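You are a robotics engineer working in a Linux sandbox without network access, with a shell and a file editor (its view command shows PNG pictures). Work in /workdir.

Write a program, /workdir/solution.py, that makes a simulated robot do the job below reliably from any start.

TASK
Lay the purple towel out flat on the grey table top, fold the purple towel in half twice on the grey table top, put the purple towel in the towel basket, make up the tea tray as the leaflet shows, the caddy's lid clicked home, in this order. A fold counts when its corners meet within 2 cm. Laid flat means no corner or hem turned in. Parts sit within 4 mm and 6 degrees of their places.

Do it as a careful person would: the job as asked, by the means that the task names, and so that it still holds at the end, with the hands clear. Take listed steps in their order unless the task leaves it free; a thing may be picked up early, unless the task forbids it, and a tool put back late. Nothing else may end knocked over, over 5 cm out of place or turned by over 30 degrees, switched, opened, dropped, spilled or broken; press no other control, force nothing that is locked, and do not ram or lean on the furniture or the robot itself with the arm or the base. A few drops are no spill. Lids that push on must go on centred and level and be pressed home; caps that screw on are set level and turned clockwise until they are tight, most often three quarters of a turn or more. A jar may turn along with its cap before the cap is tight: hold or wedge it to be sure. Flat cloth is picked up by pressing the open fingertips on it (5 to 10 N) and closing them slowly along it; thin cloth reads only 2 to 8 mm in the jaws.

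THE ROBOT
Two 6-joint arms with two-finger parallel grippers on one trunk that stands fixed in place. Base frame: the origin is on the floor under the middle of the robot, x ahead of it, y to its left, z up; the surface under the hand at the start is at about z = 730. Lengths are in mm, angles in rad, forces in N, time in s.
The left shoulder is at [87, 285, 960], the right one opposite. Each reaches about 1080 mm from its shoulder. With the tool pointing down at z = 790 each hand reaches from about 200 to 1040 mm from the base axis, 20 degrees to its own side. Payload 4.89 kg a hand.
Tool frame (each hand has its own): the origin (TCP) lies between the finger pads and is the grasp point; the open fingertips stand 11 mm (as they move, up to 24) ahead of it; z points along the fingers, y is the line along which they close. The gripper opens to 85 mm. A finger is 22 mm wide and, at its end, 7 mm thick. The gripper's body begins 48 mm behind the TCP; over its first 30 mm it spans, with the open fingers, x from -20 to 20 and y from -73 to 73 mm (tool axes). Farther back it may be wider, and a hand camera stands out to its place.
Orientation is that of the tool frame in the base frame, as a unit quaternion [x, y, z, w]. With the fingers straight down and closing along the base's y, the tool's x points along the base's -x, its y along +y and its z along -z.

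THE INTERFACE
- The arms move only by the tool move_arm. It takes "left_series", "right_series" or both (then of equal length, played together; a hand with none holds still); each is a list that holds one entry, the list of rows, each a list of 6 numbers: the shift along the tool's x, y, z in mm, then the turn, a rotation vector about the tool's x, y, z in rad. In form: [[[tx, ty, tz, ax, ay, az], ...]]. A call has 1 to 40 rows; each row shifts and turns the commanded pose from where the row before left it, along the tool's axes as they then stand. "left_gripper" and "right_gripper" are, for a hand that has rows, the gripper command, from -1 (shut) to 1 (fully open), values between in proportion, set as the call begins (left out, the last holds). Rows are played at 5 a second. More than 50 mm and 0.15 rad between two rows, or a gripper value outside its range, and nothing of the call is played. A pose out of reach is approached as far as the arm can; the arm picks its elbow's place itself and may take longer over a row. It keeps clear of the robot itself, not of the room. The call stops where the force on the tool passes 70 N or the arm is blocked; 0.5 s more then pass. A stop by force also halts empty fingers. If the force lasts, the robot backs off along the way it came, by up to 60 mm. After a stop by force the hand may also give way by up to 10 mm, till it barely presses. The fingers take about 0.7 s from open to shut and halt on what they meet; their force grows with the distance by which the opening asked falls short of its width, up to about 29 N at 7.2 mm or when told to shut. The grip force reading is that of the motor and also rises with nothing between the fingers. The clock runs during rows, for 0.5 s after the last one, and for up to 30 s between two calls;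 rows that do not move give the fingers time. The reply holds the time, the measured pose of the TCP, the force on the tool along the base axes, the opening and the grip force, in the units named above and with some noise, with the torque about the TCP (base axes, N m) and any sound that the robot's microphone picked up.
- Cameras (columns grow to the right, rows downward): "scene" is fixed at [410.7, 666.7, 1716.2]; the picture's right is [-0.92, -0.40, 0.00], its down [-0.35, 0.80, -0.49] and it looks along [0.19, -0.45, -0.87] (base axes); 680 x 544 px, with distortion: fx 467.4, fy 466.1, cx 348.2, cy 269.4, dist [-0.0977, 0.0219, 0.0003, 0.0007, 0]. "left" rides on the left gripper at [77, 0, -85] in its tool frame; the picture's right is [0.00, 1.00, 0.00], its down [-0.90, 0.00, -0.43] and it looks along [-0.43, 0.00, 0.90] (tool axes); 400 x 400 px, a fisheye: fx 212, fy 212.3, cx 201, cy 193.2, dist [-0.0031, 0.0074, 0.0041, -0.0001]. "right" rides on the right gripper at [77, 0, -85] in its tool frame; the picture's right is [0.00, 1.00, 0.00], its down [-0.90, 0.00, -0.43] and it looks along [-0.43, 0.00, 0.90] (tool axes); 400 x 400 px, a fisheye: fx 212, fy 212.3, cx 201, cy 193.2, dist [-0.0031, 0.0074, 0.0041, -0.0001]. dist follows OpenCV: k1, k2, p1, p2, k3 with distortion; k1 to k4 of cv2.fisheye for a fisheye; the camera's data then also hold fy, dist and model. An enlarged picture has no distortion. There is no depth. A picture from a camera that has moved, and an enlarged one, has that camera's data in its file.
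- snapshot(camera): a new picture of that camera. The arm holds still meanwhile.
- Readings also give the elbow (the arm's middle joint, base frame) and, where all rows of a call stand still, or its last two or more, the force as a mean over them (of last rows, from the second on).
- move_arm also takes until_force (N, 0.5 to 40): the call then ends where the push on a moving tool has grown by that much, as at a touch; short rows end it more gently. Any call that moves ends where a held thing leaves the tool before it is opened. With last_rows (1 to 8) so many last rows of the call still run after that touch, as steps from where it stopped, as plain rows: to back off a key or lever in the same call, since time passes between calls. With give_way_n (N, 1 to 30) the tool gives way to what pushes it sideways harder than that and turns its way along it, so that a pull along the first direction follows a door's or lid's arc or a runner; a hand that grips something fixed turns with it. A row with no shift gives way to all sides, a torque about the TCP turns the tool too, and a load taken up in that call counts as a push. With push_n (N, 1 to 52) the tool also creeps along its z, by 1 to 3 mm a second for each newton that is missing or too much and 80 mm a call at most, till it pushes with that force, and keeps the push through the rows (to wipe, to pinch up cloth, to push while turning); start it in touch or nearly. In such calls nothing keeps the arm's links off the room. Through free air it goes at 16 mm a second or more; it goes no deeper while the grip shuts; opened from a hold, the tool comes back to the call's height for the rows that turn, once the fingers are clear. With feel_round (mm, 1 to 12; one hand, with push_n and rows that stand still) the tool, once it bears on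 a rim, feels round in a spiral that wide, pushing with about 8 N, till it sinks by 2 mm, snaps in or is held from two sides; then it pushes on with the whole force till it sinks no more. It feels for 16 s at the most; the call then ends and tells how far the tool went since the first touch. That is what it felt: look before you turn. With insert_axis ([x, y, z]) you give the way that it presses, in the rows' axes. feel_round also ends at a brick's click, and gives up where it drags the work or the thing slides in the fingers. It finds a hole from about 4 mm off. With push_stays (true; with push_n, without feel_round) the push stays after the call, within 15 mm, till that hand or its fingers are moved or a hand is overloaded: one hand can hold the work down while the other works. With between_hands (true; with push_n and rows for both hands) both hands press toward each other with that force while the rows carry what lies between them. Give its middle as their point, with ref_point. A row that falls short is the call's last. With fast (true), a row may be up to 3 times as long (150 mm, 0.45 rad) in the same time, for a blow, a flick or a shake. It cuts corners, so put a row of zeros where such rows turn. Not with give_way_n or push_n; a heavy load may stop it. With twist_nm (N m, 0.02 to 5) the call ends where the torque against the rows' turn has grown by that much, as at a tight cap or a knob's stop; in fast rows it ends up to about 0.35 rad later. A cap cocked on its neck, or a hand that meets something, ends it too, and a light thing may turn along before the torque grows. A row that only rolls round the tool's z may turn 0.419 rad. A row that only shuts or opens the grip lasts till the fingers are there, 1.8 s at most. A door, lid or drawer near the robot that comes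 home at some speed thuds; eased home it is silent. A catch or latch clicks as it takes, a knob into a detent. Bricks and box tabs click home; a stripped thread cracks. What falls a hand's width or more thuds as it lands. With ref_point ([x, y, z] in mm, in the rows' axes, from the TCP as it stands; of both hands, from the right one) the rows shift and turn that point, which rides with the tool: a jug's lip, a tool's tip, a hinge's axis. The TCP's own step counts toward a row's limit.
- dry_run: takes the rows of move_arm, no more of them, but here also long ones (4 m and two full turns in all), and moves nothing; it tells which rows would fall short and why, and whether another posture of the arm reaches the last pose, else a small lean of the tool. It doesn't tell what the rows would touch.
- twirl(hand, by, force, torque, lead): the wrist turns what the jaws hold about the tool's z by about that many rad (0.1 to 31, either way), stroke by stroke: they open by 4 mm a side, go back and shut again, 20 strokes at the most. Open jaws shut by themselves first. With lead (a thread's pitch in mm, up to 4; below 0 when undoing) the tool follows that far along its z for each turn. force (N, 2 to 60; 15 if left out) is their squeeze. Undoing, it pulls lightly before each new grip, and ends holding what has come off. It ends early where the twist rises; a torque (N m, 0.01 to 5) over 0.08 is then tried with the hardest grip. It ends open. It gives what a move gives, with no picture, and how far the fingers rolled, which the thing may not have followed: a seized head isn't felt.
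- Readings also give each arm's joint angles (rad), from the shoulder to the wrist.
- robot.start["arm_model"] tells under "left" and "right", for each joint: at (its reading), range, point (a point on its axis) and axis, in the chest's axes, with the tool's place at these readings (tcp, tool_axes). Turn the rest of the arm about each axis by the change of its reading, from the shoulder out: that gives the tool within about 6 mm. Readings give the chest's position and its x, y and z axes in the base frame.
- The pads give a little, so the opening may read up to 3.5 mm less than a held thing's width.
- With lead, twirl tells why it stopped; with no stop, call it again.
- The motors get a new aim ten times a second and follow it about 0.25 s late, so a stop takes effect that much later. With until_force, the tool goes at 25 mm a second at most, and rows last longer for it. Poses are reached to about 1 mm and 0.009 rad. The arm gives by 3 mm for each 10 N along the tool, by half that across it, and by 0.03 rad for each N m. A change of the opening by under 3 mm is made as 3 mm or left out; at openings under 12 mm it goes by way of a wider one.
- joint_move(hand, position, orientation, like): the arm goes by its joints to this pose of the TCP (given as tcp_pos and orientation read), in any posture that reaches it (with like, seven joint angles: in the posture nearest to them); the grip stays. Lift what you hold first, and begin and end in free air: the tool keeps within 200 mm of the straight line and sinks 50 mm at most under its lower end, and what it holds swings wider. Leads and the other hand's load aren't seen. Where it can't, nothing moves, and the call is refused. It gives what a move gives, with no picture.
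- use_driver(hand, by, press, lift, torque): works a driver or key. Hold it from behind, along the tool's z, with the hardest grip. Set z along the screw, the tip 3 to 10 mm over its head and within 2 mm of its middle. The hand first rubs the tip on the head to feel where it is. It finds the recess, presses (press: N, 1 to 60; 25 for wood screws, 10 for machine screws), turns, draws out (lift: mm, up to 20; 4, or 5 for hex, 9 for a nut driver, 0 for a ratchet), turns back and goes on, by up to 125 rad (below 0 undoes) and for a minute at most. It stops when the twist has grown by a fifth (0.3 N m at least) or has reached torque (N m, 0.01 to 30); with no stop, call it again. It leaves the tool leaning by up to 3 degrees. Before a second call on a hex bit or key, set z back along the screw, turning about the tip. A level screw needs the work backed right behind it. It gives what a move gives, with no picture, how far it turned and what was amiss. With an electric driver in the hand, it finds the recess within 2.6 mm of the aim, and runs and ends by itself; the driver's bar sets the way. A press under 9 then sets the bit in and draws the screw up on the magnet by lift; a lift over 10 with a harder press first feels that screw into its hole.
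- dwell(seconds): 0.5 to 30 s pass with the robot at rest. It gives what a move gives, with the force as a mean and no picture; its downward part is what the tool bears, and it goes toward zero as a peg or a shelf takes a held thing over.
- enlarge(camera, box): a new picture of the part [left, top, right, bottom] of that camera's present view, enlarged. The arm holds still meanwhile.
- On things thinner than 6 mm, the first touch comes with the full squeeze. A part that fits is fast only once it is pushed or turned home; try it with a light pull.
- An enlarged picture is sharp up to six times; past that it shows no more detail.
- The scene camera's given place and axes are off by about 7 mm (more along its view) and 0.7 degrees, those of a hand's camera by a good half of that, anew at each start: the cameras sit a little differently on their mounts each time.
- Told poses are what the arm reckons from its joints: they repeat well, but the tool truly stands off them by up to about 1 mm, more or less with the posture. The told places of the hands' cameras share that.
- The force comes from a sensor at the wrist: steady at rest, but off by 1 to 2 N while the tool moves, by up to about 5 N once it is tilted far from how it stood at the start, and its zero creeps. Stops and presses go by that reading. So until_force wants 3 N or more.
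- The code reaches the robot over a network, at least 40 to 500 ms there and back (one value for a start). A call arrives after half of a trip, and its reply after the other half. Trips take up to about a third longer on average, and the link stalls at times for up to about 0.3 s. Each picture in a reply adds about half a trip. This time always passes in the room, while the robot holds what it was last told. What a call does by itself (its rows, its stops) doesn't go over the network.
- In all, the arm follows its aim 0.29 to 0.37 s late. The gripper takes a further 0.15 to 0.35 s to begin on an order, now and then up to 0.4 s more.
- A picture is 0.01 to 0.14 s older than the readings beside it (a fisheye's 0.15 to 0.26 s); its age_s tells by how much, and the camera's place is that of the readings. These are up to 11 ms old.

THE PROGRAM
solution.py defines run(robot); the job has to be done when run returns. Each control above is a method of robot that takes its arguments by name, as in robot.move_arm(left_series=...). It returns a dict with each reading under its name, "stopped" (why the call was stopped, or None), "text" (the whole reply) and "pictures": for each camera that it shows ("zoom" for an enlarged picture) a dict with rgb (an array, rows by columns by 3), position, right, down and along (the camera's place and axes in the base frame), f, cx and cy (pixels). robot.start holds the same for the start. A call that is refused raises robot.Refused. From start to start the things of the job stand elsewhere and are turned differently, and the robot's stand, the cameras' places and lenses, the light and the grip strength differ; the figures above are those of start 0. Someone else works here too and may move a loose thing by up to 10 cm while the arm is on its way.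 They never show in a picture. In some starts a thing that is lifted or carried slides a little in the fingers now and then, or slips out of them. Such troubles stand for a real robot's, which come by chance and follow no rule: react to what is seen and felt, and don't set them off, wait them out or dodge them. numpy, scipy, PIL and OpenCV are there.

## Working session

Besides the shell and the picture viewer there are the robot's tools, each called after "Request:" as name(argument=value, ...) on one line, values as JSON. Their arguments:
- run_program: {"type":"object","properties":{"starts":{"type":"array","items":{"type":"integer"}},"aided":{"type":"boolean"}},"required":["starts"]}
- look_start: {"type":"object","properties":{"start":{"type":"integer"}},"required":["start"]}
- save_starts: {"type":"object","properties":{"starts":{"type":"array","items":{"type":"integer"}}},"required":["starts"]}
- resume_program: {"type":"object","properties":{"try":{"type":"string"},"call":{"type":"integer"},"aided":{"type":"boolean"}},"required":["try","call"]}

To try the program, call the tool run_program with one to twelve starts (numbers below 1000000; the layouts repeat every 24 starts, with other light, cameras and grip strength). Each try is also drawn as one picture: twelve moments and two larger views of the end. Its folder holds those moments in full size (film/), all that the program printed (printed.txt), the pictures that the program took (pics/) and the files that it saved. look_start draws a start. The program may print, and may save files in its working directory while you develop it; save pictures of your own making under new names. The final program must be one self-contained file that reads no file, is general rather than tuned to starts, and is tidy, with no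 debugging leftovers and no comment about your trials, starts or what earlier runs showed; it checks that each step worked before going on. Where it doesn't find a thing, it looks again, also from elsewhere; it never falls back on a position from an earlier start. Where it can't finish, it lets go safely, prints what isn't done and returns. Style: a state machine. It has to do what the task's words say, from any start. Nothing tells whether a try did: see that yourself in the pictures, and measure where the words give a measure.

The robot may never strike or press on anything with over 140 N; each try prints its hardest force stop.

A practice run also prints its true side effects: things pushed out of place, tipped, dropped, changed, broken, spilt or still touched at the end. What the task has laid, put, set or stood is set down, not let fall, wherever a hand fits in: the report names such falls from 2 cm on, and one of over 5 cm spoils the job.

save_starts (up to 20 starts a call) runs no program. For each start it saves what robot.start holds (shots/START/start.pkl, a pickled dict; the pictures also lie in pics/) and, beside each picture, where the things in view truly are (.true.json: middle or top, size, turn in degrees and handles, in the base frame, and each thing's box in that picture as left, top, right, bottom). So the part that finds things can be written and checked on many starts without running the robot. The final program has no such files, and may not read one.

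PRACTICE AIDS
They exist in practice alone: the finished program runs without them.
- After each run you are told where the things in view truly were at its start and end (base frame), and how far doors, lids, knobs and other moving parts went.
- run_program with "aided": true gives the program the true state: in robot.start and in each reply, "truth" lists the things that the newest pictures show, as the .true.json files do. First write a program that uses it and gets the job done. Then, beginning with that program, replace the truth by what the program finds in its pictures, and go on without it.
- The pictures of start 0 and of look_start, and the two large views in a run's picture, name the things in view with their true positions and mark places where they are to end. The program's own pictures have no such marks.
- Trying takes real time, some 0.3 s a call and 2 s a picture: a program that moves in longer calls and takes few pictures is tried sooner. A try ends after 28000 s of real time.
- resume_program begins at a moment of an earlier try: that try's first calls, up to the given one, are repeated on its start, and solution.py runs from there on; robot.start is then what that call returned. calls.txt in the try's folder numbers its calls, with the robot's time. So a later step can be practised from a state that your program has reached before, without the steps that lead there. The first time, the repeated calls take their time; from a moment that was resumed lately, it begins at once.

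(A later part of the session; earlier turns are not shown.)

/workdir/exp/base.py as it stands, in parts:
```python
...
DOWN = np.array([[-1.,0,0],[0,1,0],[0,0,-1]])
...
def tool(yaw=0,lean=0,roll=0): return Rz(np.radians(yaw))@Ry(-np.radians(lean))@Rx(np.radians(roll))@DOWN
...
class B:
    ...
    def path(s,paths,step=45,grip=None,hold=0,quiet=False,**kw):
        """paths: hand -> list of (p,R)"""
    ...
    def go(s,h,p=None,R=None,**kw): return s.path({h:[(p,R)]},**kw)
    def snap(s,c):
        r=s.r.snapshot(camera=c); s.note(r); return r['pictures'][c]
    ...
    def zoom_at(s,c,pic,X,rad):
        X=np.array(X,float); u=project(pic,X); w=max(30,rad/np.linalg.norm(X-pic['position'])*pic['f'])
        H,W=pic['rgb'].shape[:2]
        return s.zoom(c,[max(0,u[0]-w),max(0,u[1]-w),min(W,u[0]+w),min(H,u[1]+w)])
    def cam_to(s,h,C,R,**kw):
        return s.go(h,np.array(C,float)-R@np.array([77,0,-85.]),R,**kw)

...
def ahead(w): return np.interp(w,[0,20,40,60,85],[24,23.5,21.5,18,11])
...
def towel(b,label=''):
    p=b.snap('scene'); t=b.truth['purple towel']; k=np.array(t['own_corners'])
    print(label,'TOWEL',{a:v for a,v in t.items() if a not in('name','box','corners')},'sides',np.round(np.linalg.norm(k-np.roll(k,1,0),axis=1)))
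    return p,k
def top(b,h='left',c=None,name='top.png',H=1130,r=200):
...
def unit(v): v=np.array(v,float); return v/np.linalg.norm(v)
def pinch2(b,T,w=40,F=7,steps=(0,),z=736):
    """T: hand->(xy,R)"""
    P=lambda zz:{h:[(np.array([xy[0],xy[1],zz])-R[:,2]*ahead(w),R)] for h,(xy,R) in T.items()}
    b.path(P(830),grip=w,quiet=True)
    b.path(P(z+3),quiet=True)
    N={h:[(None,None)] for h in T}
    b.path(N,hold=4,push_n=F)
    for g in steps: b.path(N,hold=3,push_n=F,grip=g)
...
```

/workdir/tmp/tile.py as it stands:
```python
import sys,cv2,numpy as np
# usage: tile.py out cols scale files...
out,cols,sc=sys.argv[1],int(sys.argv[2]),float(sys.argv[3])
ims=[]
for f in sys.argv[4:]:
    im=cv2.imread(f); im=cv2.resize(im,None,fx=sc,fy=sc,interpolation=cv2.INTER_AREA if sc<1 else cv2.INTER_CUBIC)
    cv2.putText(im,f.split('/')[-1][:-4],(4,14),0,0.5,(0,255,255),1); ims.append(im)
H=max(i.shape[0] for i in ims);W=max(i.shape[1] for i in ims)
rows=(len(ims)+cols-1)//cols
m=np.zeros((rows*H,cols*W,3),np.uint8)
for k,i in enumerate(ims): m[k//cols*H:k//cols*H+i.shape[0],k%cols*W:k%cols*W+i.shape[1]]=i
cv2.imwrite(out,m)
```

View /workdir/tmp/a.png

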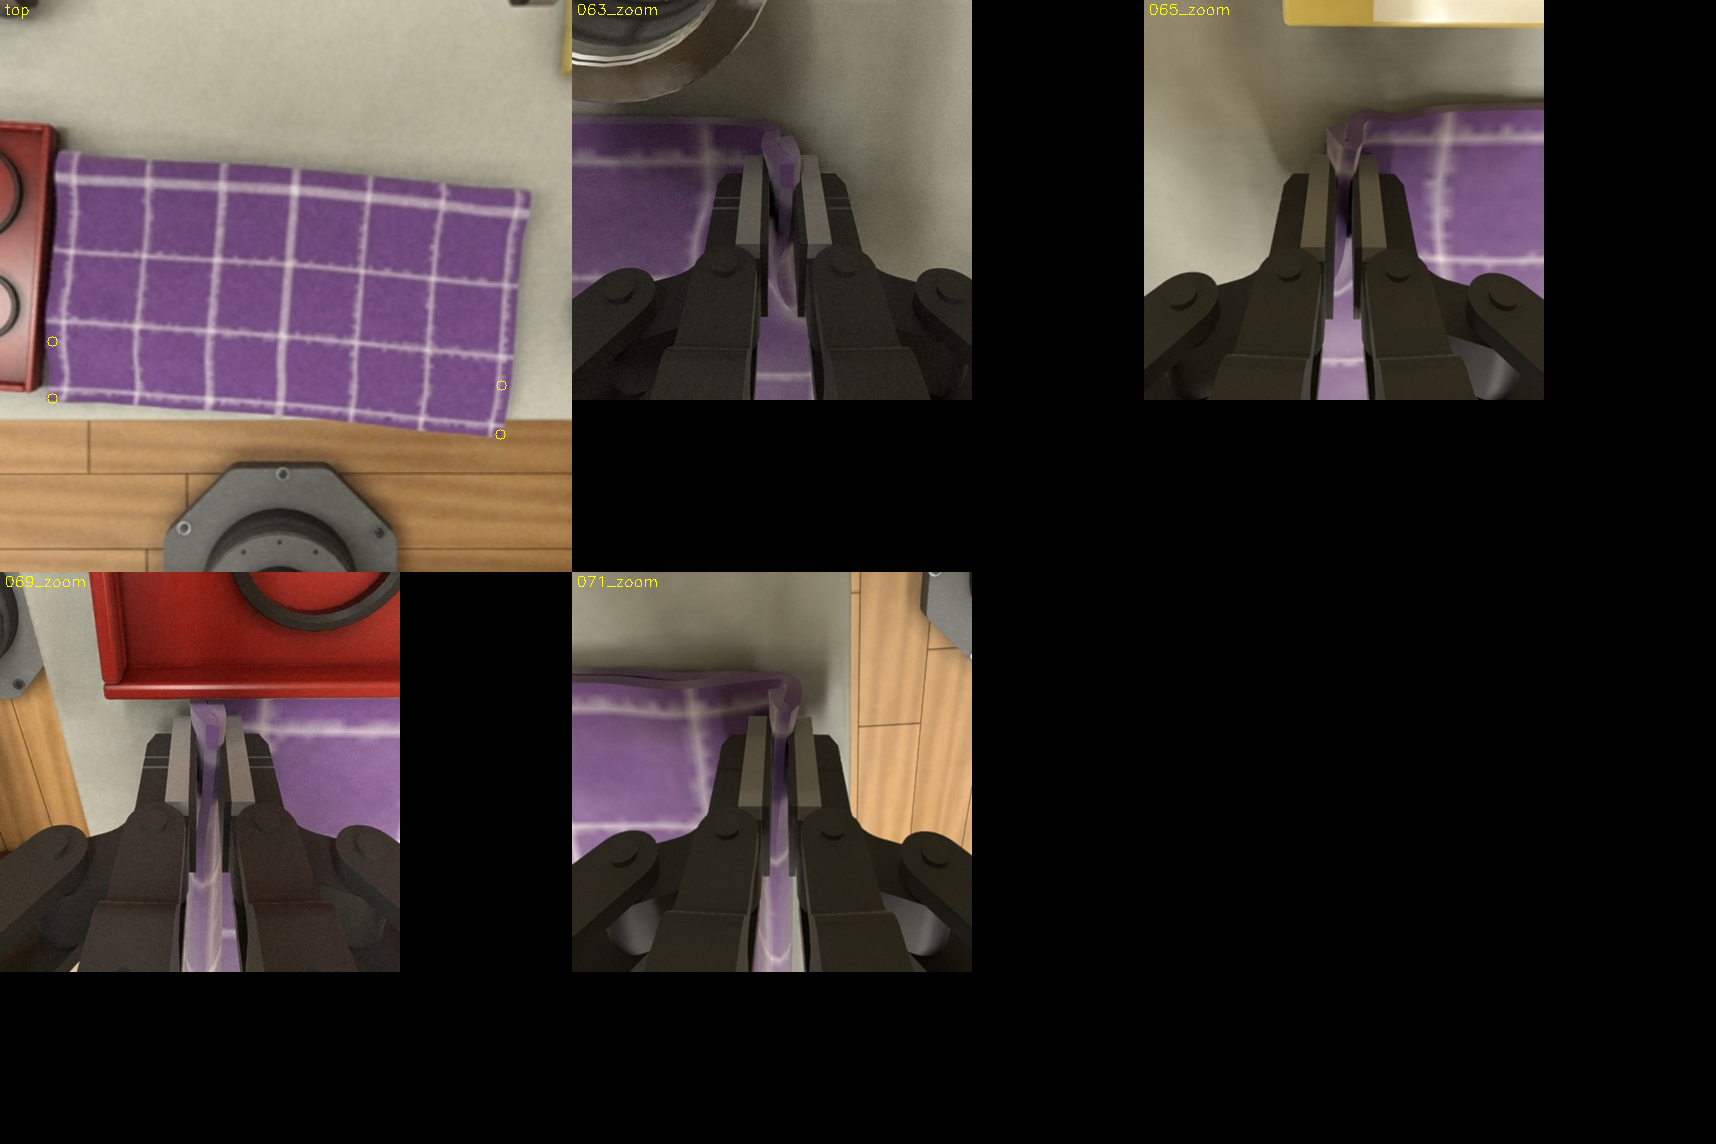

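```bash
cd /workdir; cat > exp/e6.py <<'E'
def run(robot):
    b=B(robot)
    p,k=towel(b); k=k[:,:2]
    ex=unit(k[3]+k[2]-k[0]-k[1]); ey=np.array([-ex[1],ex[0]]); a=np.degrees(np.arctan2(ex[1],ex[0]))
    ins,side=14,18
    S={'left':k[3]-ins*ex-side*ey,'right':k[2]-ins*ex+side*ey}
    R={'left':tool(a-90),'right':tool(a+90)}
    pinch2(b,{h:(S[h],R[h]) for h in S})
    p,k=towel(b); k=k[:,:2]
    E={'left':k[0]+36*ex-side*ey,'right':k[1]+36*ex+side*ey}
    def arc(h,ts):
        out=[]
        for t in ts:
            q=S[h]+(E[h]-S[h])*(1-np.cos(t))/2
            out.append(([q[0],q[1],760+8*t/np.pi+95*np.sin(t)],R[h]))
        return out
    b.path({h:arc(h,np.linspace(0,np.pi,12)[1:]) for h in S})
    b.path({h:[(None,None)] for h in S},grip=30,hold=2)
    b.path({h:[(b.pose[h][0]+[0,0,70],None)] for h in S})
    k=top(b,name='top1.png')
    print('gaps',k[3]-k[0],k[2]-k[1])
    k=k[:,:2]
    b.go('left',[600,400,1000],DOWN)
    # second fold: right end onto left end
    S=(k[2]+k[1])/2+80*ex+14*ey; R=tool(a)
    pinch2(b,{'right':(S,R)},z=742)
    p=b.snap('right'); b.zoom_at('right',p,b.pose['right'][0]-[0,0,20],70)
    p,k=towel(b); k=k[:,:2]
    E=(k[0]+k[3])/2+80*ex-36*ey
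    ts=np.linspace(0,np.pi,12)[1:]
    P=[([*(S+(E-S)*(1-np.cos(t))/2),765+15*t/np.pi+95*np.sin(t)],R) for t in ts]
    b.path({'right':P[:5]})
    p,_=towel(b); b.zoom_at('scene',p,b.pose['right'][0],150); b.snap('right')
    b.path({'right':P[5:]})
    p,_=towel(b); b.zoom_at('scene',p,b.pose['right'][0],150); b.snap('right')
    b.go('right',grip=30,hold=2)
    b.go('right',b.pose['right'][0]+[0,0,70])
    k=top(b,name='top2.png')
E
cat exp/base.py exp/e6.py > solution.py
```

```text
(no output)
```

Request:
resume_program(try="007_start12", call=42, aided=true)

```text
start 12: the program ran to its end; ended at 93 s after 33 calls; force stops 0; side effects: none; picture: runs/009_start12/film.png
truly, at the start (base frame, mm): purple towel middle [625.0, 20.0, 750.0], its own corners [[524.0, 44.0, 734.0], [593.0, -53.0, 733.0], [632.0, -109.0, 737.0], [709.0, 156.0, 739.0]], 34% lying open; grey table top top [858.0, -30.0, 730.0], turned -90.0 degrees; chaki basket top [779.0, -388.0, 734.0], turned -93.0 degrees; lacquer tea tray middle [600.0, 270.0, 740.0], turned -94.0 degrees; clay teapot middle [902.0, 382.0, 762.0], turned -170.0 degrees; tea strainer middle [782.0, 182.0, 749.0], turned 176.0 degrees; clay teapot lid middle [903.0, 159.0, 744.0], turned -88.0 degrees; copper caddy middle [553.0, -242.0, 762.0], turned -40.0 degrees; inner caddy lid middle [604.0, -373.0, 739.0], turned -38.0 degrees; celadon cup middle [856.0, 14.0, 758.0], turned 114.0 degrees; celadon cup middle [901.0, -127.0, 758.0], turned 179.0 degrees; wrapped sweet middle [758.0, -218.0, 738.0], turned -4.0 degrees; outer caddy lid middle [585.0, -529.0, 745.0], turned 78.0 degrees; towel basket middle [779.0, -388.0, 744.0], turned -93.0 degrees
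truly, at the end (base frame, mm): purple towel middle [586.0, 33.0, 742.0], its own corners [[527.0, 138.0, 733.0], [474.0, -18.0, 734.0], [534.0, 134.0, 745.0], [521.0, 134.0, 742.0]], 32% lying open; grey table top top [858.0, -30.0, 730.0], turned -90.0 degrees; chaki basket top [779.0, -388.0, 734.0], turned -93.0 degrees; lacquer tea tray middle [600.0, 270.0, 740.0], turned -94.0 degrees; clay teapot middle [902.0, 382.0, 762.0], turned -170.0 degrees; tea strainer middle [782.0, 182.0, 749.0], turned 176.0 degrees; clay teapot lid middle [903.0, 159.0, 744.0], turned -88.0 degrees; copper caddy middle [553.0, -242.0, 762.0], turned -40.0 degrees; inner caddy lid middle [604.0, -373.0, 739.0], turned -38.0 degrees; celadon cup middle [856.0, 14.0, 758.0], turned 114.0 degrees; celadon cup middle [901.0, -127.0, 758.0], turned 179.0 degrees; wrapped sweet middle [758.0, -218.0, 738.0], turned -4.0 degrees; outer caddy lid middle [585.0, -529.0, 745.0], turned 78.0 degrees; towel basket middle [779.0, -388.0, 744.0], turned -93.0 degrees
ne []
[66.5 17.3s] right aim [ 538.3 -150.8  768. ] at [536.0, -151.2, 765.6] F [0.8, 5.1, 1.7] w 4.4 gf 25.6 stop None []
[69.3 11.2s] left aim [561.5 131.3 768. ] at [559.1, 130.2, 767.2] F [0.5, 0.5, -0.1] w 29.6 gf 0.0 stop None []
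[69.3 11.2s] right aim [ 538.3 -150.8  768. ] at [535.0, -151.0, 765.4] F [1.2, -0.7, 0.5] w 30.4 gf 0.1 stop None []
SHORT right
[70.3 4.4s] left aim [561.5 131.3 838. ] at [560.9, 132.3, 833.6] F [0.3, 0.1, -0.6] w 29.6 gf 0.1 stop None []
[70.3 4.4s] right aim [ 535.  -151.   835.4] at [537.8, -152.0, 835.2] F [0.7, -0.1, -0.8] w 30.4 gf 0.0 stop None []
SHORT left
TOWEL {'centre': [587.0, -13.0, 736.0], 'top_z': 748.0, 'own_corners': [[526.0, 150.0, 733.0], [504.0, -164.0, 733.0], [503.0, -168.0, 742.0], [520.0, 147.0, 746.0]], 'lies_open': 0.51} sides [ 15. 315.  10. 315.]
gaps [-6. -3. 13.] [-1. -4.  9.]
[76.4 4.5s] left aim [ 600.  400. 1000.] at [599.4, 399.8, 1000.7] F [0.4, -0.5, 0.3] w 84.8 gf 0.0 stop None []
[81.1 5.3s] right aim [ 584.3 -158.2  766.5] at [586.8, -159.0, 757.8] F [-0.5, -0.9, 4.6] w 40.8 gf 0.3 stop None []
[83.1 9.5s] right aim [ 586.8 -159.   757.8] at [587.4, -158.5, 759.2] F [1.1, 1.5, 7.6] w 6.0 gf 26.1 stop None []
 TOWEL {'centre': [587.0, -27.0, 736.0], 'top_z': 757.0, 'own_corners': [[527.0, 138.0, 733.0], [506.0, -178.0, 733.0], [511.0, -180.0, 757.0], [522.0, 134.0, 745.0]], 'lies_open': 0.5} sides [ 14. 317.  25. 314.]
[85.0 7.8s] right aim [591.7 -50.1 865.9] at [591.4, -50.6, 863.1] F [0.5, -0.8, 0.4] w 5.6 gf 26.2 stop None []
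 TOWEL {'centre': [585.0, -10.0, 753.0], 'top_z': 855.0, 'own_corners': [[527.0, 138.0, 733.0], [507.0, -177.0, 740.0], [510.0, -55.0, 852.0], [522.0, 134.0, 745.0]], 'lies_open': 0.41} sides [ 14. 316. 166. 218.]
[87.1 9.2s] right aim [601.5  94.  780. ] at [601.3, 93.6, 777.7] F [0.7, -0.3, 1.5] w 5.6 gf 25.7 stop None []
 TOWEL {'centre': [585.0, 34.0, 742.0], 'top_z': 774.0, 'own_corners': [[527.0, 138.0, 733.0], [474.0, -18.0, 734.0], [534.0, 129.0, 760.0], [521.0, 134.0, 743.0]], 'lies_open': 0.32} sides [ 12. 165. 161.  22.]
[89.1 7.6s] right aim [601.5  94.  780. ] at [601.4, 93.2, 776.4] F [0.6, -0.1, 1.4] w 29.6 gf 0.0 stop None []
[90.2 4.4s] right aim [601.5  94.  850. ] at [601.4, 93.1, 846.7] F [1.3, 0.2, 0.2] w 29.6 gf 0.1 stop None []
TOWEL {'centre': [586.0, 33.0, 742.0], 'top_z': 769.0, 'own_corners': [[527.0, 138.0, 733.0], [474.0, -18.0, 734.0], [534.0, 134.0, 745.0], [521.0, 134.0, 742.0]], 'lies_open': 0.32} sides [ 12. 165. 164.  13.]
```

```bash
cd /workdir; P=$(ls -d runs/* | tail -1); python3 tmp/tile.py tmp/a.png 3 0.9 $P/top?.png $(ls $P/pics/*zoom.png | tail -4| head -3) $(ls $P/pics/*right.png | tail -2|head -1); grep -A3 gaps $P/printed.txt
```

```text
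gaps [-6. -3. 13.] [-1. -4.  9.]
[76.4 4.5s] left aim [ 600.  400. 1000.] at [599.4, 399.8, 1000.7] F [0.4, -0.5, 0.3] w 84.8 gf 0.0 stop None []
[81.1 5.3s] right aim [ 584.3 -158.2  766.5] at [586.8, -159.0, 757.8] F [-0.5, -0.9, 4.6] w 40.8 gf 0.3 stop None []
[83.1 9.5s] right aim [ 586.8 -159.   757.8] at [587.4, -158.5, 759.2] F [1.1, 1.5, 7.6] w 6.0 gf 26.1 stop None []
```

View /workdir/tmp/a.png

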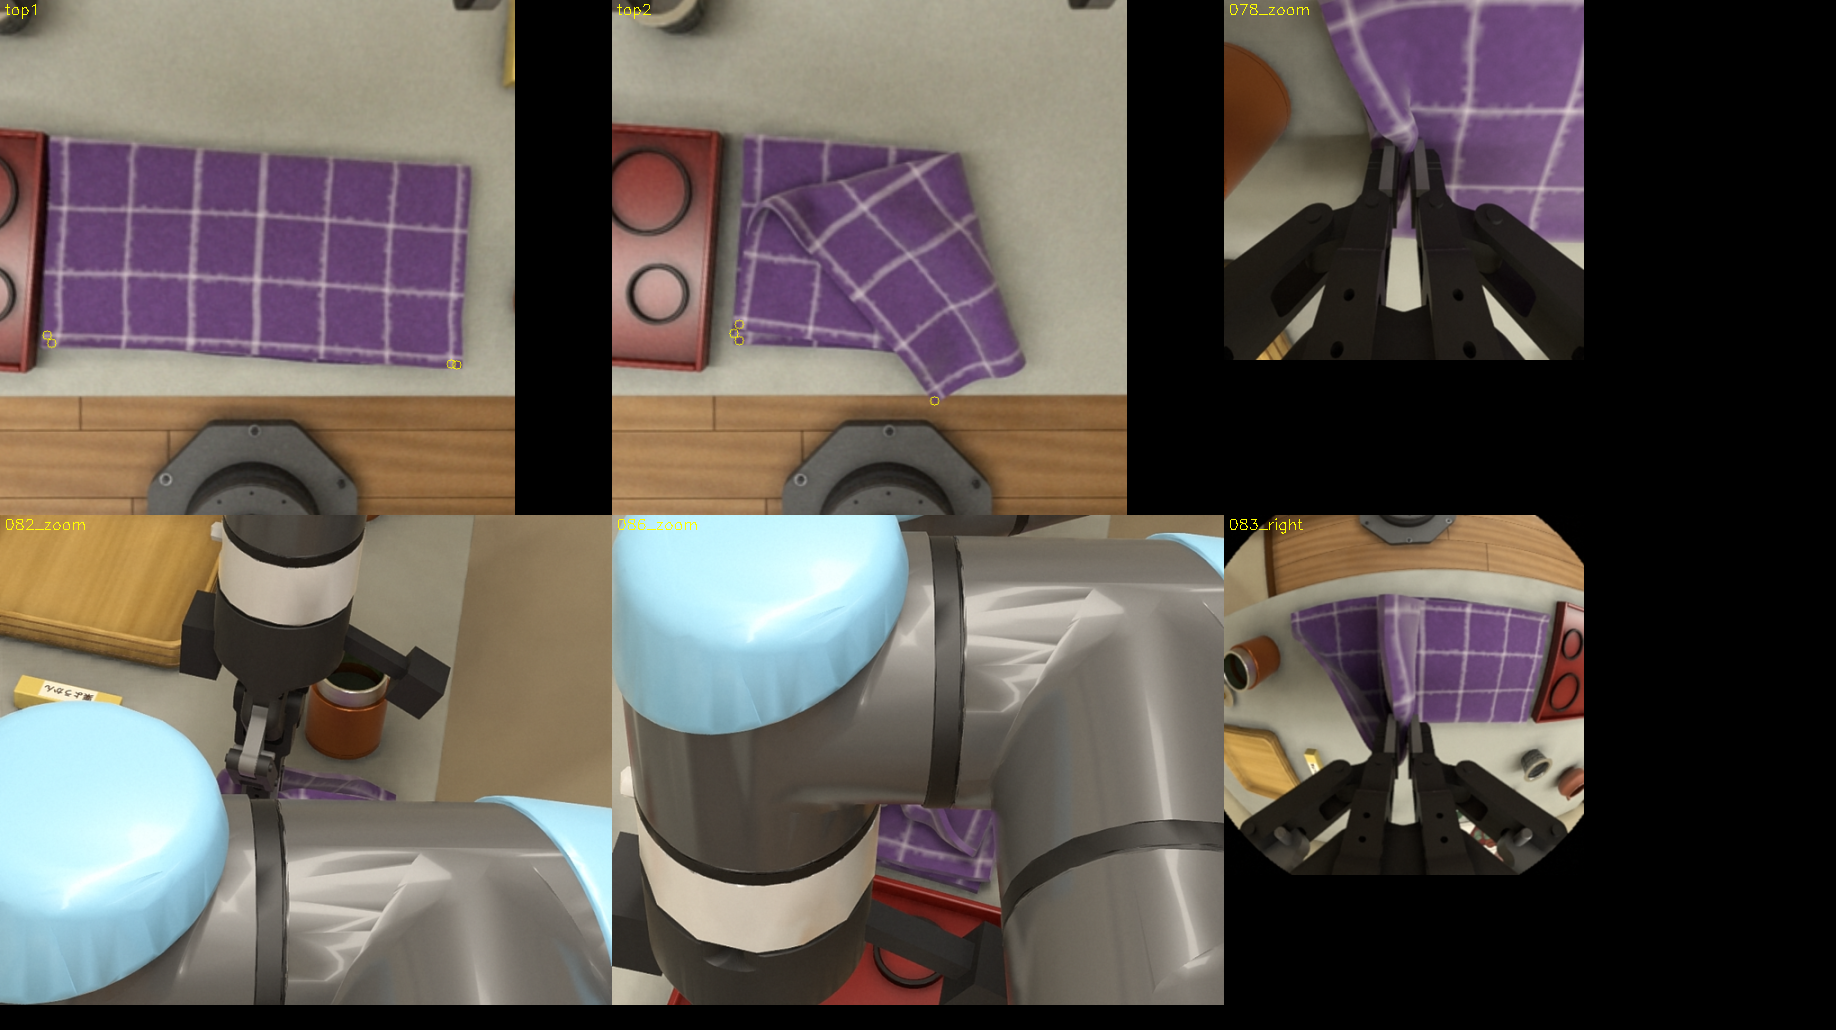

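```bash
cd /workdir; sed -n '50,60p' runs/009_start12/calls.txt
cat >> exp/base.py <<'E'
def edge_pinch(b,h,P,out,w=40,ins=14,thick=8,F=8,stages=(28,16,0),tilts=None,stay=True,yaw=None):
    """P on the hem, out = unit vector out of the cloth. outer finger on the table"""
    a=np.degrees(np.arctan2(out[1],out[0]))-90 if yaw is None else yaw
    if yaw is None: a=(a+90)%180-90
    R0=tool(a); o3=np.array([out[0],out[1],0]); ax=np.cross([0,0,1],o3)  # turning about ax lowers the outer finger
    def pose(wi,t,c):
        R=Rot.from_rotvec(ax*np.radians(t)).as_matrix()@R0
        tip=np.array([c[0],c[1],730+(wi/2+7)*np.sin(np.radians(t))])
        return tip-R[:,2]*ahead(wi),R
    W=[w]+list(stages)
    if tilts is None: tilts=[np.degrees(np.arcsin(min(.35,thick/(x+7)))) for x in W]
    c=np.array(P[:2])-ins*np.array(out)
    p,R=pose(w,tilts[0],c)
    b.go(h,p+[0,0,70],R,grip=w,quiet=True); b.go(h,p+[0,0,4],R,quiet=True)
    b.go(h,hold=4,push_n=F)
    for i in range(1,len(W)):
        c1=c-(np.array(out)*(W[i-1]-max(W[i],8))/2 if stay else 0)
        p0,_=pose(W[i-1],tilts[i-1],c); p1,R1=pose(W[i],tilts[i],c1); c=c1
        d=p1-p0; d[2]=0
        r=b.path({h:[(b.pose[h][0]+d,R1)]},step=max(.1,np.linalg.norm(d)/2.9),hold=1,push_n=F,grip=W[i]); print('   moment',r[h+'_moment'])
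E
cat > exp/e7.py <<'E'
def run(robot):
    b=B(robot)
    p,k=towel(b); k=k[:,:2]
    ey=unit(k[0]-k[1]); ex=np.array([ey[1],-ey[0]]); a=np.degrees(np.arctan2(ex[1],ex[0]))
    b.go('left',[600,400,1000],DOWN)
    edge_pinch(b,'right',(k[2]+k[1])/2+60*ex,-ey,w=44,ins=14)
    p=b.snap('right'); b.zoom_at('right',p,b.pose['right'][0]-[0,0,20],70)
    p,k=towel(b); k=k[:,:2]
    b.go('right',b.pose['right'][0]+[0,20,70],tool(a))
    p,k=towel(b); k=k[:,:2]
    p=b.snap('right'); b.zoom_at('right',p,b.pose['right'][0]-[0,0,20],70)
E
cat exp/base.py exp/e7.py > solution.py
```

```text
50 69.3 s move_arm
51 70.3 s move_arm
52 73.6 s move_arm
53 73.6 s snapshot
54 73.7 s enlarge
55 76.4 s move_arm
56 78.5 s move_arm
57 79.5 s move_arm
58 81.1 s move_arm
59 83.1 s move_arm
60 83.2 s snapshot
```

Request:
resume_program(try="009_start12", call=55, aided=true)

```text
start 12: the program ran to its end; ended at 89 s after 15 calls; force stops 0; side effects: chaki cloth is still touched; picture: runs/010_start12/film.png
truly, at the start (base frame, mm): purple towel middle [625.0, 20.0, 750.0], its own corners [[524.0, 44.0, 734.0], [593.0, -53.0, 733.0], [632.0, -109.0, 737.0], [709.0, 156.0, 739.0]], 34% lying open; grey table top top [858.0, -30.0, 730.0], turned -90.0 degrees; chaki basket top [779.0, -388.0, 734.0], turned -93.0 degrees; lacquer tea tray middle [600.0, 270.0, 740.0], turned -94.0 degrees; clay teapot middle [902.0, 382.0, 762.0], turned -170.0 degrees; tea strainer middle [782.0, 182.0, 749.0], turned 176.0 degrees; clay teapot lid middle [903.0, 159.0, 744.0], turned -88.0 degrees; copper caddy middle [553.0, -242.0, 762.0], turned -40.0 degrees; inner caddy lid middle [604.0, -373.0, 739.0], turned -38.0 degrees; celadon cup middle [856.0, 14.0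, 758.0], turned 114.0 degrees; celadon cup middle [901.0, -127.0, 758.0], turned 179.0 degrees; wrapped sweet middle [758.0, -218.0, 738.0], turned -4.0 degrees; outer caddy lid middle [585.0, -529.0, 745.0], turned 78.0 degrees; towel basket middle [779.0, -388.0, 744.0], turned -93.0 degrees
truly, at the end (base frame, mm): purple towel middle [586.0, -17.0, 751.0], its own corners [[525.0, 143.0, 733.0], [524.0, -154.0, 798.0], [511.0, -138.0, 825.0], [519.0, 139.0, 745.0]], 45% lying open; grey table top top [858.0, -30.0, 730.0], turned -90.0 degrees; chaki basket top [779.0, -388.0, 734.0], turned -93.0 degrees; lacquer tea tray middle [600.0, 270.0, 740.0], turned -94.0 degrees; clay teapot middle [902.0, 382.0, 762.0], turned -170.0 degrees; tea strainer middle [782.0, 182.0, 749.0], turned 176.0 degrees; clay teapot lid middle [903.0, 159.0, 744.0], turned -88.0 degrees; copper caddy middle [552.0, -252.0, 762.0], turned -42.0 degrees; inner caddy lid middle [604.0, -373.0, 739.0], turned -38.0 degrees; celadon cup middle [856.0, 14.0, 758.0], turned 114.0 degrees; celadon cup middle [901.0, -127.0, 758.0], turned 179.0 degrees; wrapped sweet middle [758.0, -218.0, 738.0], turned -4.0 degrees; outer caddy lid middle [585.0, -529.0, 745.0], turned 78.0 degrees; towel basket middle [779.0, -388.0, 744.0], turned -93.0 degrees
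 TOWEL {'centre': [587.0, -13.0, 736.0], 'top_z': 748.0, 'own_corners': [[526.0, 150.0, 733.0], [504.0, -164.0, 733.0], [503.0, -168.0, 742.0], [520.0, 147.0, 746.0]], 'lies_open': 0.51} sides [ 15. 315.  10. 315.]
[77.3 1.4s] left aim [ 600.  400. 1000.] at [599.5, 399.7, 1000.1] F [0.7, -0.6, 0.1] w 84.8 gf 0.1 stop None []
[82.0 6.1s] right aim [ 564.1 -159.5  759.1] at [563.8, -160.3, 755.1] F [-1.4, -0.3, 8.3] w 44.8 gf 0.5 stop None []
[83.5 6.4s] right aim [ 564.2 -154.2  755.1] at [564.4, -155.3, 757.1] F [-1.8, -3.6, 7.3] w 28.8 gf 1.8 stop None []
   moment [-0.13, 0.1, 0.0]
[85.5 8.5s] right aim [ 564.6 -152.3  757.1] at [565.0, -150.8, 758.8] F [-0.6, 1.7, 9.1] w 14.8 gf 1.6 stop None []
   moment [-0.72, 0.07, -0.06]
[86.9 7.5s] right aim [ 565.3 -147.   758.8] at [564.9, -147.8, 758.2] F [0.9, 0.2, 7.5] w 6.8 gf 17.8 stop None []
   moment [-0.45, 0.1, 0.04]
 TOWEL {'centre': [587.0, -14.0, 736.0], 'top_z': 757.0, 'own_corners': [[525.0, 149.0, 733.0], [525.0, -160.0, 741.0], [515.0, -165.0, 756.0], [520.0, 144.0, 745.0]], 'lies_open': 0.49} sides [ 14. 309.  19. 309.]
[88.4 8.4s] right aim [ 564.9 -127.8  828.2] at [565.2, -128.5, 826.1] F [1.1, -0.3, -0.9] w 6.0 gf 15.6 stop None []
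 TOWEL {'centre': [586.0, -17.0, 751.0], 'top_z': 825.0, 'own_corners': [[525.0, 143.0, 733.0], [524.0, -154.0, 799.0], [510.0, -137.0, 825.0], [519.0, 139.0, 745.0]], 'lies_open': 0.45} sides [ 14. 304.  34. 288.]
```

```bash
cd /workdir; P=$(ls -d runs/* | tail -1); python3 tmp/tile.py tmp/a.png 3 1 $(ls $P/pics/*zoom.png | tail -2) $(ls $P/pics/*right.png | tail -1)
```

```text
(no output)
```

View /workdir/tmp/a.png

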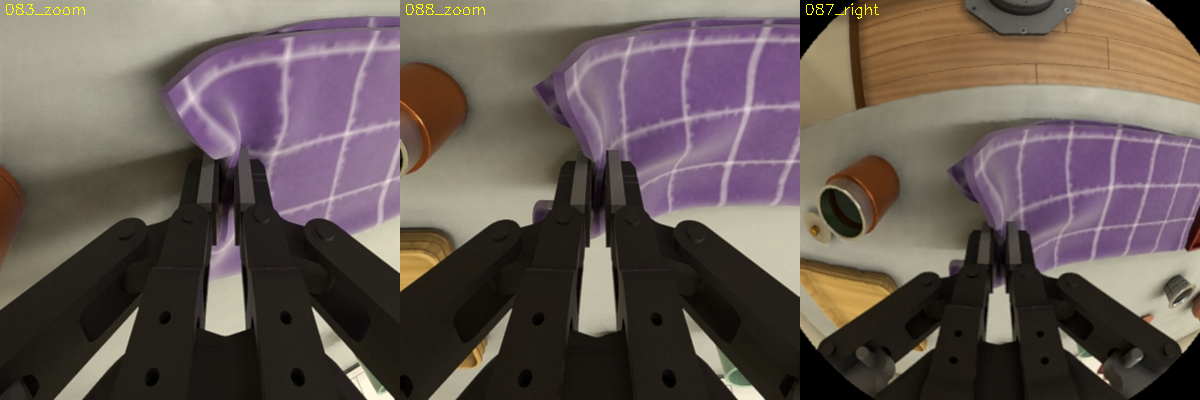

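```bash
cd /workdir; tail -3 runs/010_start12/calls.txt; cat > exp/e8.py <<'E'
def run(robot):
    b=B(robot)
    p,k=towel(b); k=k[:,:2]
    ey=unit([22,314]); ex=np.array([ey[1],-ey[0]]); a=np.degrees(np.arctan2(ex[1],ex[0]))
    S=b.pose['right'][0][:2]; R=tool(a)
    E=(k[0]+k[3])/2+60*ex-36*ey
    P=[([*(S+(E-S)*t),z],R) for t,z in ((.2,855),(.4,868),(.6,860),(.8,830),(.93,800),(1,782))]
    b.path({'right':P[:3]})
    p,_=towel(b); b.snap('right')
    b.path({'right':P[3:]})
    p,_=towel(b); b.snap('right')
    b.go('right',grip=30,hold=2)
    b.go('right',b.pose['right'][0]+[0,0,70])
    k=top(b,'right',name='top2.png')
    b.cam_to('right',[k[0,0]-130,k[0,1]-20,850],tool(0,25)); p=b.snap('right'); b.zoom_at('right',p,k[0]+[0,-70,0],110)
E
cat exp/base.py exp/e8.py > solution.py
```

```text
68 88.4 s snapshot
69 88.5 s snapshot
70 88.6 s enlarge
```

Request:
resume_program(try="010_start12", call=70, aided=true)

```text
start 12: the program ran to its end; ended at 99 s after 15 calls; force stops 0; side effects: none; picture: runs/011_start12/film.png
truly, at the start (base frame, mm): purple towel middle [625.0, 20.0, 750.0], its own corners [[524.0, 44.0, 734.0], [593.0, -53.0, 733.0], [632.0, -109.0, 737.0], [709.0, 156.0, 739.0]], 34% lying open; grey table top top [858.0, -30.0, 730.0], turned -90.0 degrees; chaki basket top [779.0, -388.0, 734.0], turned -93.0 degrees; lacquer tea tray middle [600.0, 270.0, 740.0], turned -94.0 degrees; clay teapot middle [902.0, 382.0, 762.0], turned -170.0 degrees; tea strainer middle [782.0, 182.0, 749.0], turned 176.0 degrees; clay teapot lid middle [903.0, 159.0, 744.0], turned -88.0 degrees; copper caddy middle [553.0, -242.0, 762.0], turned -40.0 degrees; inner caddy lid middle [604.0, -373.0, 739.0], turned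 -38.0 degrees; celadon cup middle [856.0, 14.0, 758.0], turned 114.0 degrees; celadon cup middle [901.0, -127.0, 758.0], turned 179.0 degrees; wrapped sweet middle [758.0, -218.0, 738.0], turned -4.0 degrees; outer caddy lid middle [585.0, -529.0, 745.0], turned 78.0 degrees; towel basket middle [779.0, -388.0, 744.0], turned -93.0 degrees
truly, at the end (base frame, mm): purple towel middle [591.0, 62.0, 742.0], its own corners [[526.0, 146.0, 733.0], [520.0, 128.0, 757.0], [520.0, 143.0, 745.0], [519.0, 142.0, 739.0]], 25% lying open; grey table top top [858.0, -30.0, 730.0], turned -90.0 degrees; chaki basket top [779.0, -388.0, 734.0], turned -93.0 degrees; lacquer tea tray middle [600.0, 270.0, 740.0], turned -94.0 degrees; clay teapot middle [902.0, 382.0, 762.0], turned -170.0 degrees; tea strainer middle [782.0, 182.0, 749.0], turned 176.0 degrees; clay teapot lid middle [903.0, 159.0, 744.0], turned -88.0 degrees; copper caddy middle [552.0, -252.0, 762.0], turned -42.0 degrees; inner caddy lid middle [604.0, -373.0, 739.0], turned -38.0 degrees; celadon cup middle [856.0, 14.0, 758.0], turned 114.0 degrees; celadon cup middle [901.0, -127.0, 758.0], turned 179.0 degrees; wrapped sweet middle [758.0, -218.0, 738.0], turned -4.0 degrees; outer caddy lid middle [585.0, -529.0, 745.0], turned 78.0 degrees
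 TOWEL {'centre': [586.0, -17.0, 751.0], 'top_z': 825.0, 'own_corners': [[525.0, 143.0, 733.0], [524.0, -154.0, 798.0], [511.0, -138.0, 825.0], [519.0, 139.0, 745.0]], 'lies_open': 0.45} sides [ 14. 304.  34. 288.]
[90.5 7.2s] right aim [573.5   9.1 860. ] at [573.7, 9.7, 860.0] F [0.5, -1.3, 0.5] w 6.0 gf 15.9 stop None []
 TOWEL {'centre': [588.0, 23.0, 762.0], 'top_z': 857.0, 'own_corners': [[525.0, 143.0, 733.0], [536.0, -18.0, 840.0], [519.0, -1.0, 857.0], [519.0, 139.0, 745.0]], 'lies_open': 0.29} sides [ 14. 194.  29. 179.]
[92.1 6.2s] right aim [579.3 100.9 782. ] at [579.4, 101.5, 781.3] F [0.6, -0.6, 1.2] w 6.0 gf 15.3 stop None []
 TOWEL {'centre': [591.0, 58.0, 745.0], 'top_z': 786.0, 'own_corners': [[525.0, 146.0, 733.0], [550.0, 86.0, 783.0], [528.0, 111.0, 786.0], [519.0, 142.0, 744.0]], 'lies_open': 0.25} sides [13. 82. 33. 53.]
[93.9 5.1s] right aim [579.3 100.9 782. ] at [579.4, 101.3, 781.4] F [0.9, -0.3, 1.0] w 30.0 gf 0.0 stop None []
[94.9 2.8s] right aim [579.3 100.9 852. ] at [579.0, 101.2, 851.9] F [0.8, -0.1, -0.1] w 30.0 gf 0.0 stop None []
TOWEL {'centre': [591.0, 62.0, 742.0], 'top_z': 764.0, 'own_corners': [[526.0, 146.0, 733.0], [520.0, 128.0, 757.0], [520.0, 143.0, 745.0], [519.0, 142.0, 739.0]], 'lies_open': 0.25} sides [10. 31. 19.  6.]
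[99.0 1.6s] right aim [501.7 126.  805.5] at [501.5, 125.5, 805.9] F [0.9, -0.3, 0.4] w 85.2 gf 0.0 stop None []
```

```bash
cd /workdir; P=$(ls -d runs/* | tail -1); python3 tmp/tile.py tmp/a.png 4 1 $P/top2.png $(ls $P/pics/*zoom.png | tail -1) $(ls $P/pics/*right.png | tail -4|head -2); tail -2 $P/calls.txt
```

```text
84 99.0 s snapshot
85 99.1 s enlarge
```

View /workdir/tmp/a.png

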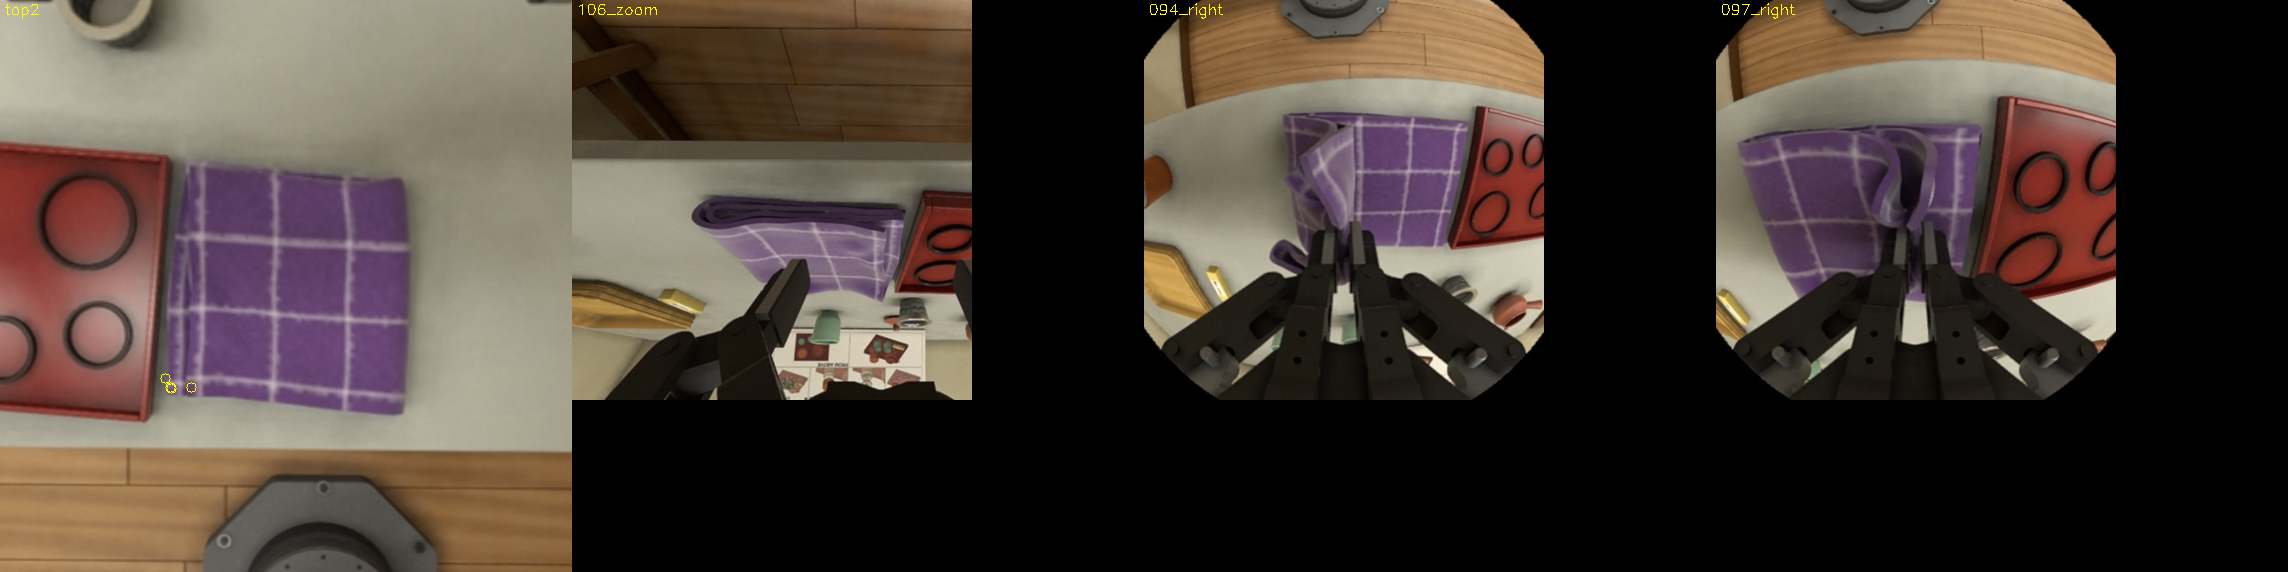

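```bash
cd /workdir; cat > exp/e9.py <<'E'
def run(robot):
    b=B(robot)
    p,k=towel(b); k=k[:,:2]
    ey=unit([22,314]); ex=np.array([ey[1],-ey[0]]); a=np.degrees(np.arctan2(ex[1],ex[0]))
    b.go('right',[550,0,900],tool(0))
    edge_pinch(b,'right',[592,-20],-ey,w=60,ins=22,thick=15,stages=(40,22,0))
    p=b.snap('right'); b.zoom_at('right',p,b.pose['right'][0]-[0,0,20],90)
    p,k=towel(b)
    S=b.pose['right'][0]
    b.path({'right':[(S+[0,10,60],tool(a)),(S+[0,50,140],tool(a)),(S+[0,50,220],tool(a))]},step=25,hold=2)
    p,k=towel(b); b.snap('right')
    b.cam_to('left',[400,230,960],tool(-50,40)); p=b.snap('left'); b.zoom_at('left',p,b.pose['right'][0]-[0,0,90],130)
    b.go('left',[600,400,1000],DOWN)
    b.go('right',[779,-310,980],tool(-3),step=30)
    b.go('right',[779,-310,900],tool(-3),step=30)
    p,k=towel(b); b.snap('right')
    b.path({'right':[([778,-360,860],None),([777,-410,815],None),([776,-440,775],None)]},step=20)
    p,k=towel(b); b.snap('right')
    b.go('right',grip=40,hold=2)
    b.go('right',b.pose['right'][0]+[0,0,90])
    k=top(b,'right',name='top2.png')
E
cat exp/base.py exp/e9.py > solution.py
```

```text
(no output)
```

Request:
resume_program(try="011_start12", call=85, aided=true)

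```text
start 12: the program ran to its end; ended at 132 s after 30 calls; force stops 0; side effects: none; picture: runs/012_start12/film.png
truly, at the start (base frame, mm): purple towel middle [625.0, 20.0, 750.0], its own corners [[524.0, 44.0, 734.0], [593.0, -53.0, 733.0], [632.0, -109.0, 737.0], [709.0, 156.0, 739.0]], 34% lying open; grey table top top [858.0, -30.0, 730.0], turned -90.0 degrees; chaki basket top [779.0, -388.0, 734.0], turned -93.0 degrees; lacquer tea tray middle [600.0, 270.0, 740.0], turned -94.0 degrees; clay teapot middle [902.0, 382.0, 762.0], turned -170.0 degrees; tea strainer middle [782.0, 182.0, 749.0], turned 176.0 degrees; clay teapot lid middle [903.0, 159.0, 744.0], turned -88.0 degrees; copper caddy middle [553.0, -242.0, 762.0], turned -40.0 degrees; inner caddy lid middle [604.0, -373.0, 739.0], turned -38.0 degrees; celadon cup middle [856.0, 14.0, 758.0], turned 114.0 degrees; celadon cup middle [901.0, -127.0, 758.0], turned 179.0 degrees; wrapped sweet middle [758.0, -218.0, 738.0], turned -4.0 degrees; outer caddy lid middle [585.0, -529.0, 745.0], turned 78.0 degrees; towel basket middle [779.0, -388.0, 744.0], turned -93.0 degrees
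truly, at the end (base frame, mm): purple towel middle [772.0, -400.0, 747.0], its own corners [[718.0, -313.0, 737.0], [693.0, -330.0, 755.0], [701.0, -316.0, 750.0], [716.0, -311.0, 742.0]], 26% lying open; grey table top top [858.0, -30.0, 730.0], turned -90.0 degrees; chaki basket top [779.0, -388.0, 734.0], turned -93.0 degrees; lacquer tea tray middle [600.0, 270.0, 740.0], turned -94.0 degrees; clay teapot middle [902.0, 382.0, 762.0], turned -170.0 degrees; tea strainer middle [782.0, 182.0, 749.0], turned 176.0 degrees; clay teapot lid middle [903.0, 159.0, 744.0], turned -88.0 degrees; copper caddy middle [552.0, -252.0, 762.0], turned -42.0 degrees; inner caddy lid middle [604.0, -373.0, 739.0], turned -38.0 degrees; celadon cup middle [856.0, 14.0, 758.0], turned 114.0 degrees; celadon cup middle [901.0, -127.0, 758.0], turned 179.0 degrees; wrapped sweet middle [758.0, -218.0, 738.0], turned -4.0 degrees; outer caddy lid middle [585.0, -529.0, 745.0], turned 78.0 degrees; towel basket middle [779.0, -388.0, 744.0], turned -93.0 degrees
ght aim [593.3  -2.1 759.8] at [593.4, -1.4, 755.2] F [-0.1, -1.5, 7.8] w 60.8 gf 1.1 stop None []
[106.4 6.9s] right aim [593.9   5.8 755.2] at [594.5, 4.7, 759.0] F [-0.8, -4.5, 8.5] w 40.8 gf 1.8 stop None []
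   moment [-0.23, 0.08, 0.01]
[107.8 8.0s] right aim [595.   12.4 759. ] at [594.9, 12.7, 758.7] F [0.2, -2.4, 7.1] w 22.4 gf 3.6 stop None []
   moment [0.08, 0.12, 0.07]
[109.8 12.3s] right aim [595.4  19.4 758.7] at [595.4, 18.6, 761.0] F [0.5, -2.6, 9.2] w 16.0 gf 22.3 stop None []
   moment [0.02, 0.04, 0.04]
 TOWEL {'centre': [592.0, 64.0, 744.0], 'top_z': 771.0, 'own_corners': [[527.0, 145.0, 733.0], [521.0, 128.0, 756.0], [521.0, 142.0, 745.0], [520.0, 141.0, 739.0]], 'lies_open': 0.22} sides [10. 29. 18.  6.]
[113.3 15.5s] right aim [595.4  68.6 981. ] at [595.7, 70.6, 978.4] F [0.4, 0.0, -0.4] w 14.8 gf 19.0 stop None []
 TOWEL {'centre': [591.0, 73.0, 912.0], 'top_z': 987.0, 'own_corners': [[537.0, 76.0, 820.0], [527.0, 115.0, 852.0], [533.0, 103.0, 831.0], [537.0, 93.0, 826.0]], 'lies_open': 0.1} sides [18. 51. 25. 12.]
[115.8 9.2s] left aim [473.  143.  944.4] at [472.3, 142.6, 944.5] F [-0.7, -0.4, 1.0] w 84.8 gf 0.0 stop None []
[118.3 9.6s] left aim [ 600.  400. 1000.] at [600.5, 399.9, 999.9] F [0.9, -0.3, 0.7] w 84.8 gf 0.1 stop None []
[121.9 18.0s] right aim [ 779. -310.  980.] at [779.4, -308.1, 977.4] F [0.2, 0.3, 0.6] w 14.8 gf 18.9 stop None []
[123.2 7.4s] right aim [ 779. -310.  900.] at [779.5, -307.9, 897.3] F [0.6, 0.1, 1.2] w 14.8 gf 18.9 stop None []
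 TOWEL {'centre': [774.0, -307.0, 831.0], 'top_z': 905.0, 'own_corners': [[716.0, -314.0, 741.0], [708.0, -271.0, 771.0], [717.0, -275.0, 759.0], [717.0, -297.0, 744.0]], 'lies_open': 0.1} sides [17. 53. 16. 27.]
[126.1 13.7s] right aim [ 776. -440.  775.] at [776.6, -438.3, 774.5] F [0.5, 0.1, 3.8] w 14.8 gf 19.2 stop None []
 TOWEL {'centre': [773.0, -401.0, 751.0], 'top_z': 783.0, 'own_corners': [[722.0, -318.0, 737.0], [699.0, -331.0, 756.0], [706.0, -321.0, 750.0], [721.0, -316.0, 742.0]], 'lies_open': 0.21} sides [ 5. 33. 14. 18.]
[128.1 7.9s] right aim [ 776. -440.  775.] at [776.9, -439.2, 773.7] F [0.6, -0.7, 1.9] w 40.0 gf 0.1 stop None []
[129.3 3.8s] right aim [ 776. -440.  865.] at [776.4, -438.7, 862.9] F [0.7, 0.1, -0.1] w 40.0 gf 0.0 stop None []
TOWEL {'centre': [772.0, -400.0, 747.0], 'top_z': 767.0, 'own_corners': [[718.0, -313.0, 737.0], [693.0, -330.0, 755.0], [701.0, -316.0, 750.0], [716.0, -311.0, 742.0]], 'lies_open': 0.26} sides [ 6. 35. 17. 18.]
```

```bash
cd /workdir; P=$(ls -d runs/* | tail -1); python3 tmp/tile.py tmp/a.png 3 1 $P/top2.png $(ls $P/pics/*zoom.png | tail -3|head -2) $(ls $P/pics/*right.png | tail -4|head -3); head -12 $P/printed.txt
```

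```text
 TOWEL {'centre': [591.0, 62.0, 742.0], 'top_z': 764.0, 'own_corners': [[526.0, 146.0, 733.0], [520.0, 128.0, 757.0], [520.0, 143.0, 745.0], [519.0, 142.0, 739.0]], 'lies_open': 0.25} sides [10. 31. 19.  6.]
[100.6 1.4s] right aim [550.   0. 900.] at [549.8, 1.1, 900.3] F [0.5, -0.1, 1.1] w 85.2 gf 0.1 stop None []
[104.9 6.5s] right aim [593.3  -2.1 759.8] at [593.4, -1.4, 755.2] F [-0.1, -1.5, 7.8] w 60.8 gf 1.1 stop None []
[106.4 6.9s] right aim [593.9   5.8 755.2] at [594.5, 4.7, 759.0] F [-0.8, -4.5, 8.5] w 40.8 gf 1.8 stop None []
   moment [-0.23, 0.08, 0.01]
[107.8 8.0s] right aim [595.   12.4 759. ] at [594.9, 12.7, 758.7] F [0.2, -2.4, 7.1] w 22.4 gf 3.6 stop None []
   moment [0.08, 0.12, 0.07]
[109.8 12.3s] right aim [595.4  19.4 758.7] at [595.4, 18.6, 761.0] F [0.5, -2.6, 9.2] w 16.0 gf 22.3 stop None []
   moment [0.02, 0.04, 0.04]
 TOWEL {'centre': [592.0, 64.0, 744.0], 'top_z': 771.0, 'own_corners': [[527.0, 145.0, 733.0], [521.0, 128.0, 756.0], [521.0, 142.0, 745.0], [520.0, 141.0, 739.0]], 'lies_open': 0.22} sides [10. 29. 18.  6.]
[113.3 15.5s] right aim [595.4  68.6 981. ] at [595.7, 70.6, 978.4] F [0.4, 0.0, -0.4] w 14.8 gf 19.0 stop None []
 TOWEL {'centre': [591.0, 73.0, 912.0], 'top_z': 987.0, 'own_corners': [[537.0, 76.0, 820.0], [527.0, 115.0, 852.0], [533.0, 103.0, 831.0], [537.0, 93.0, 826.0]], 'lies_open': 0.1} sides [18. 51. 25. 12.]
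```

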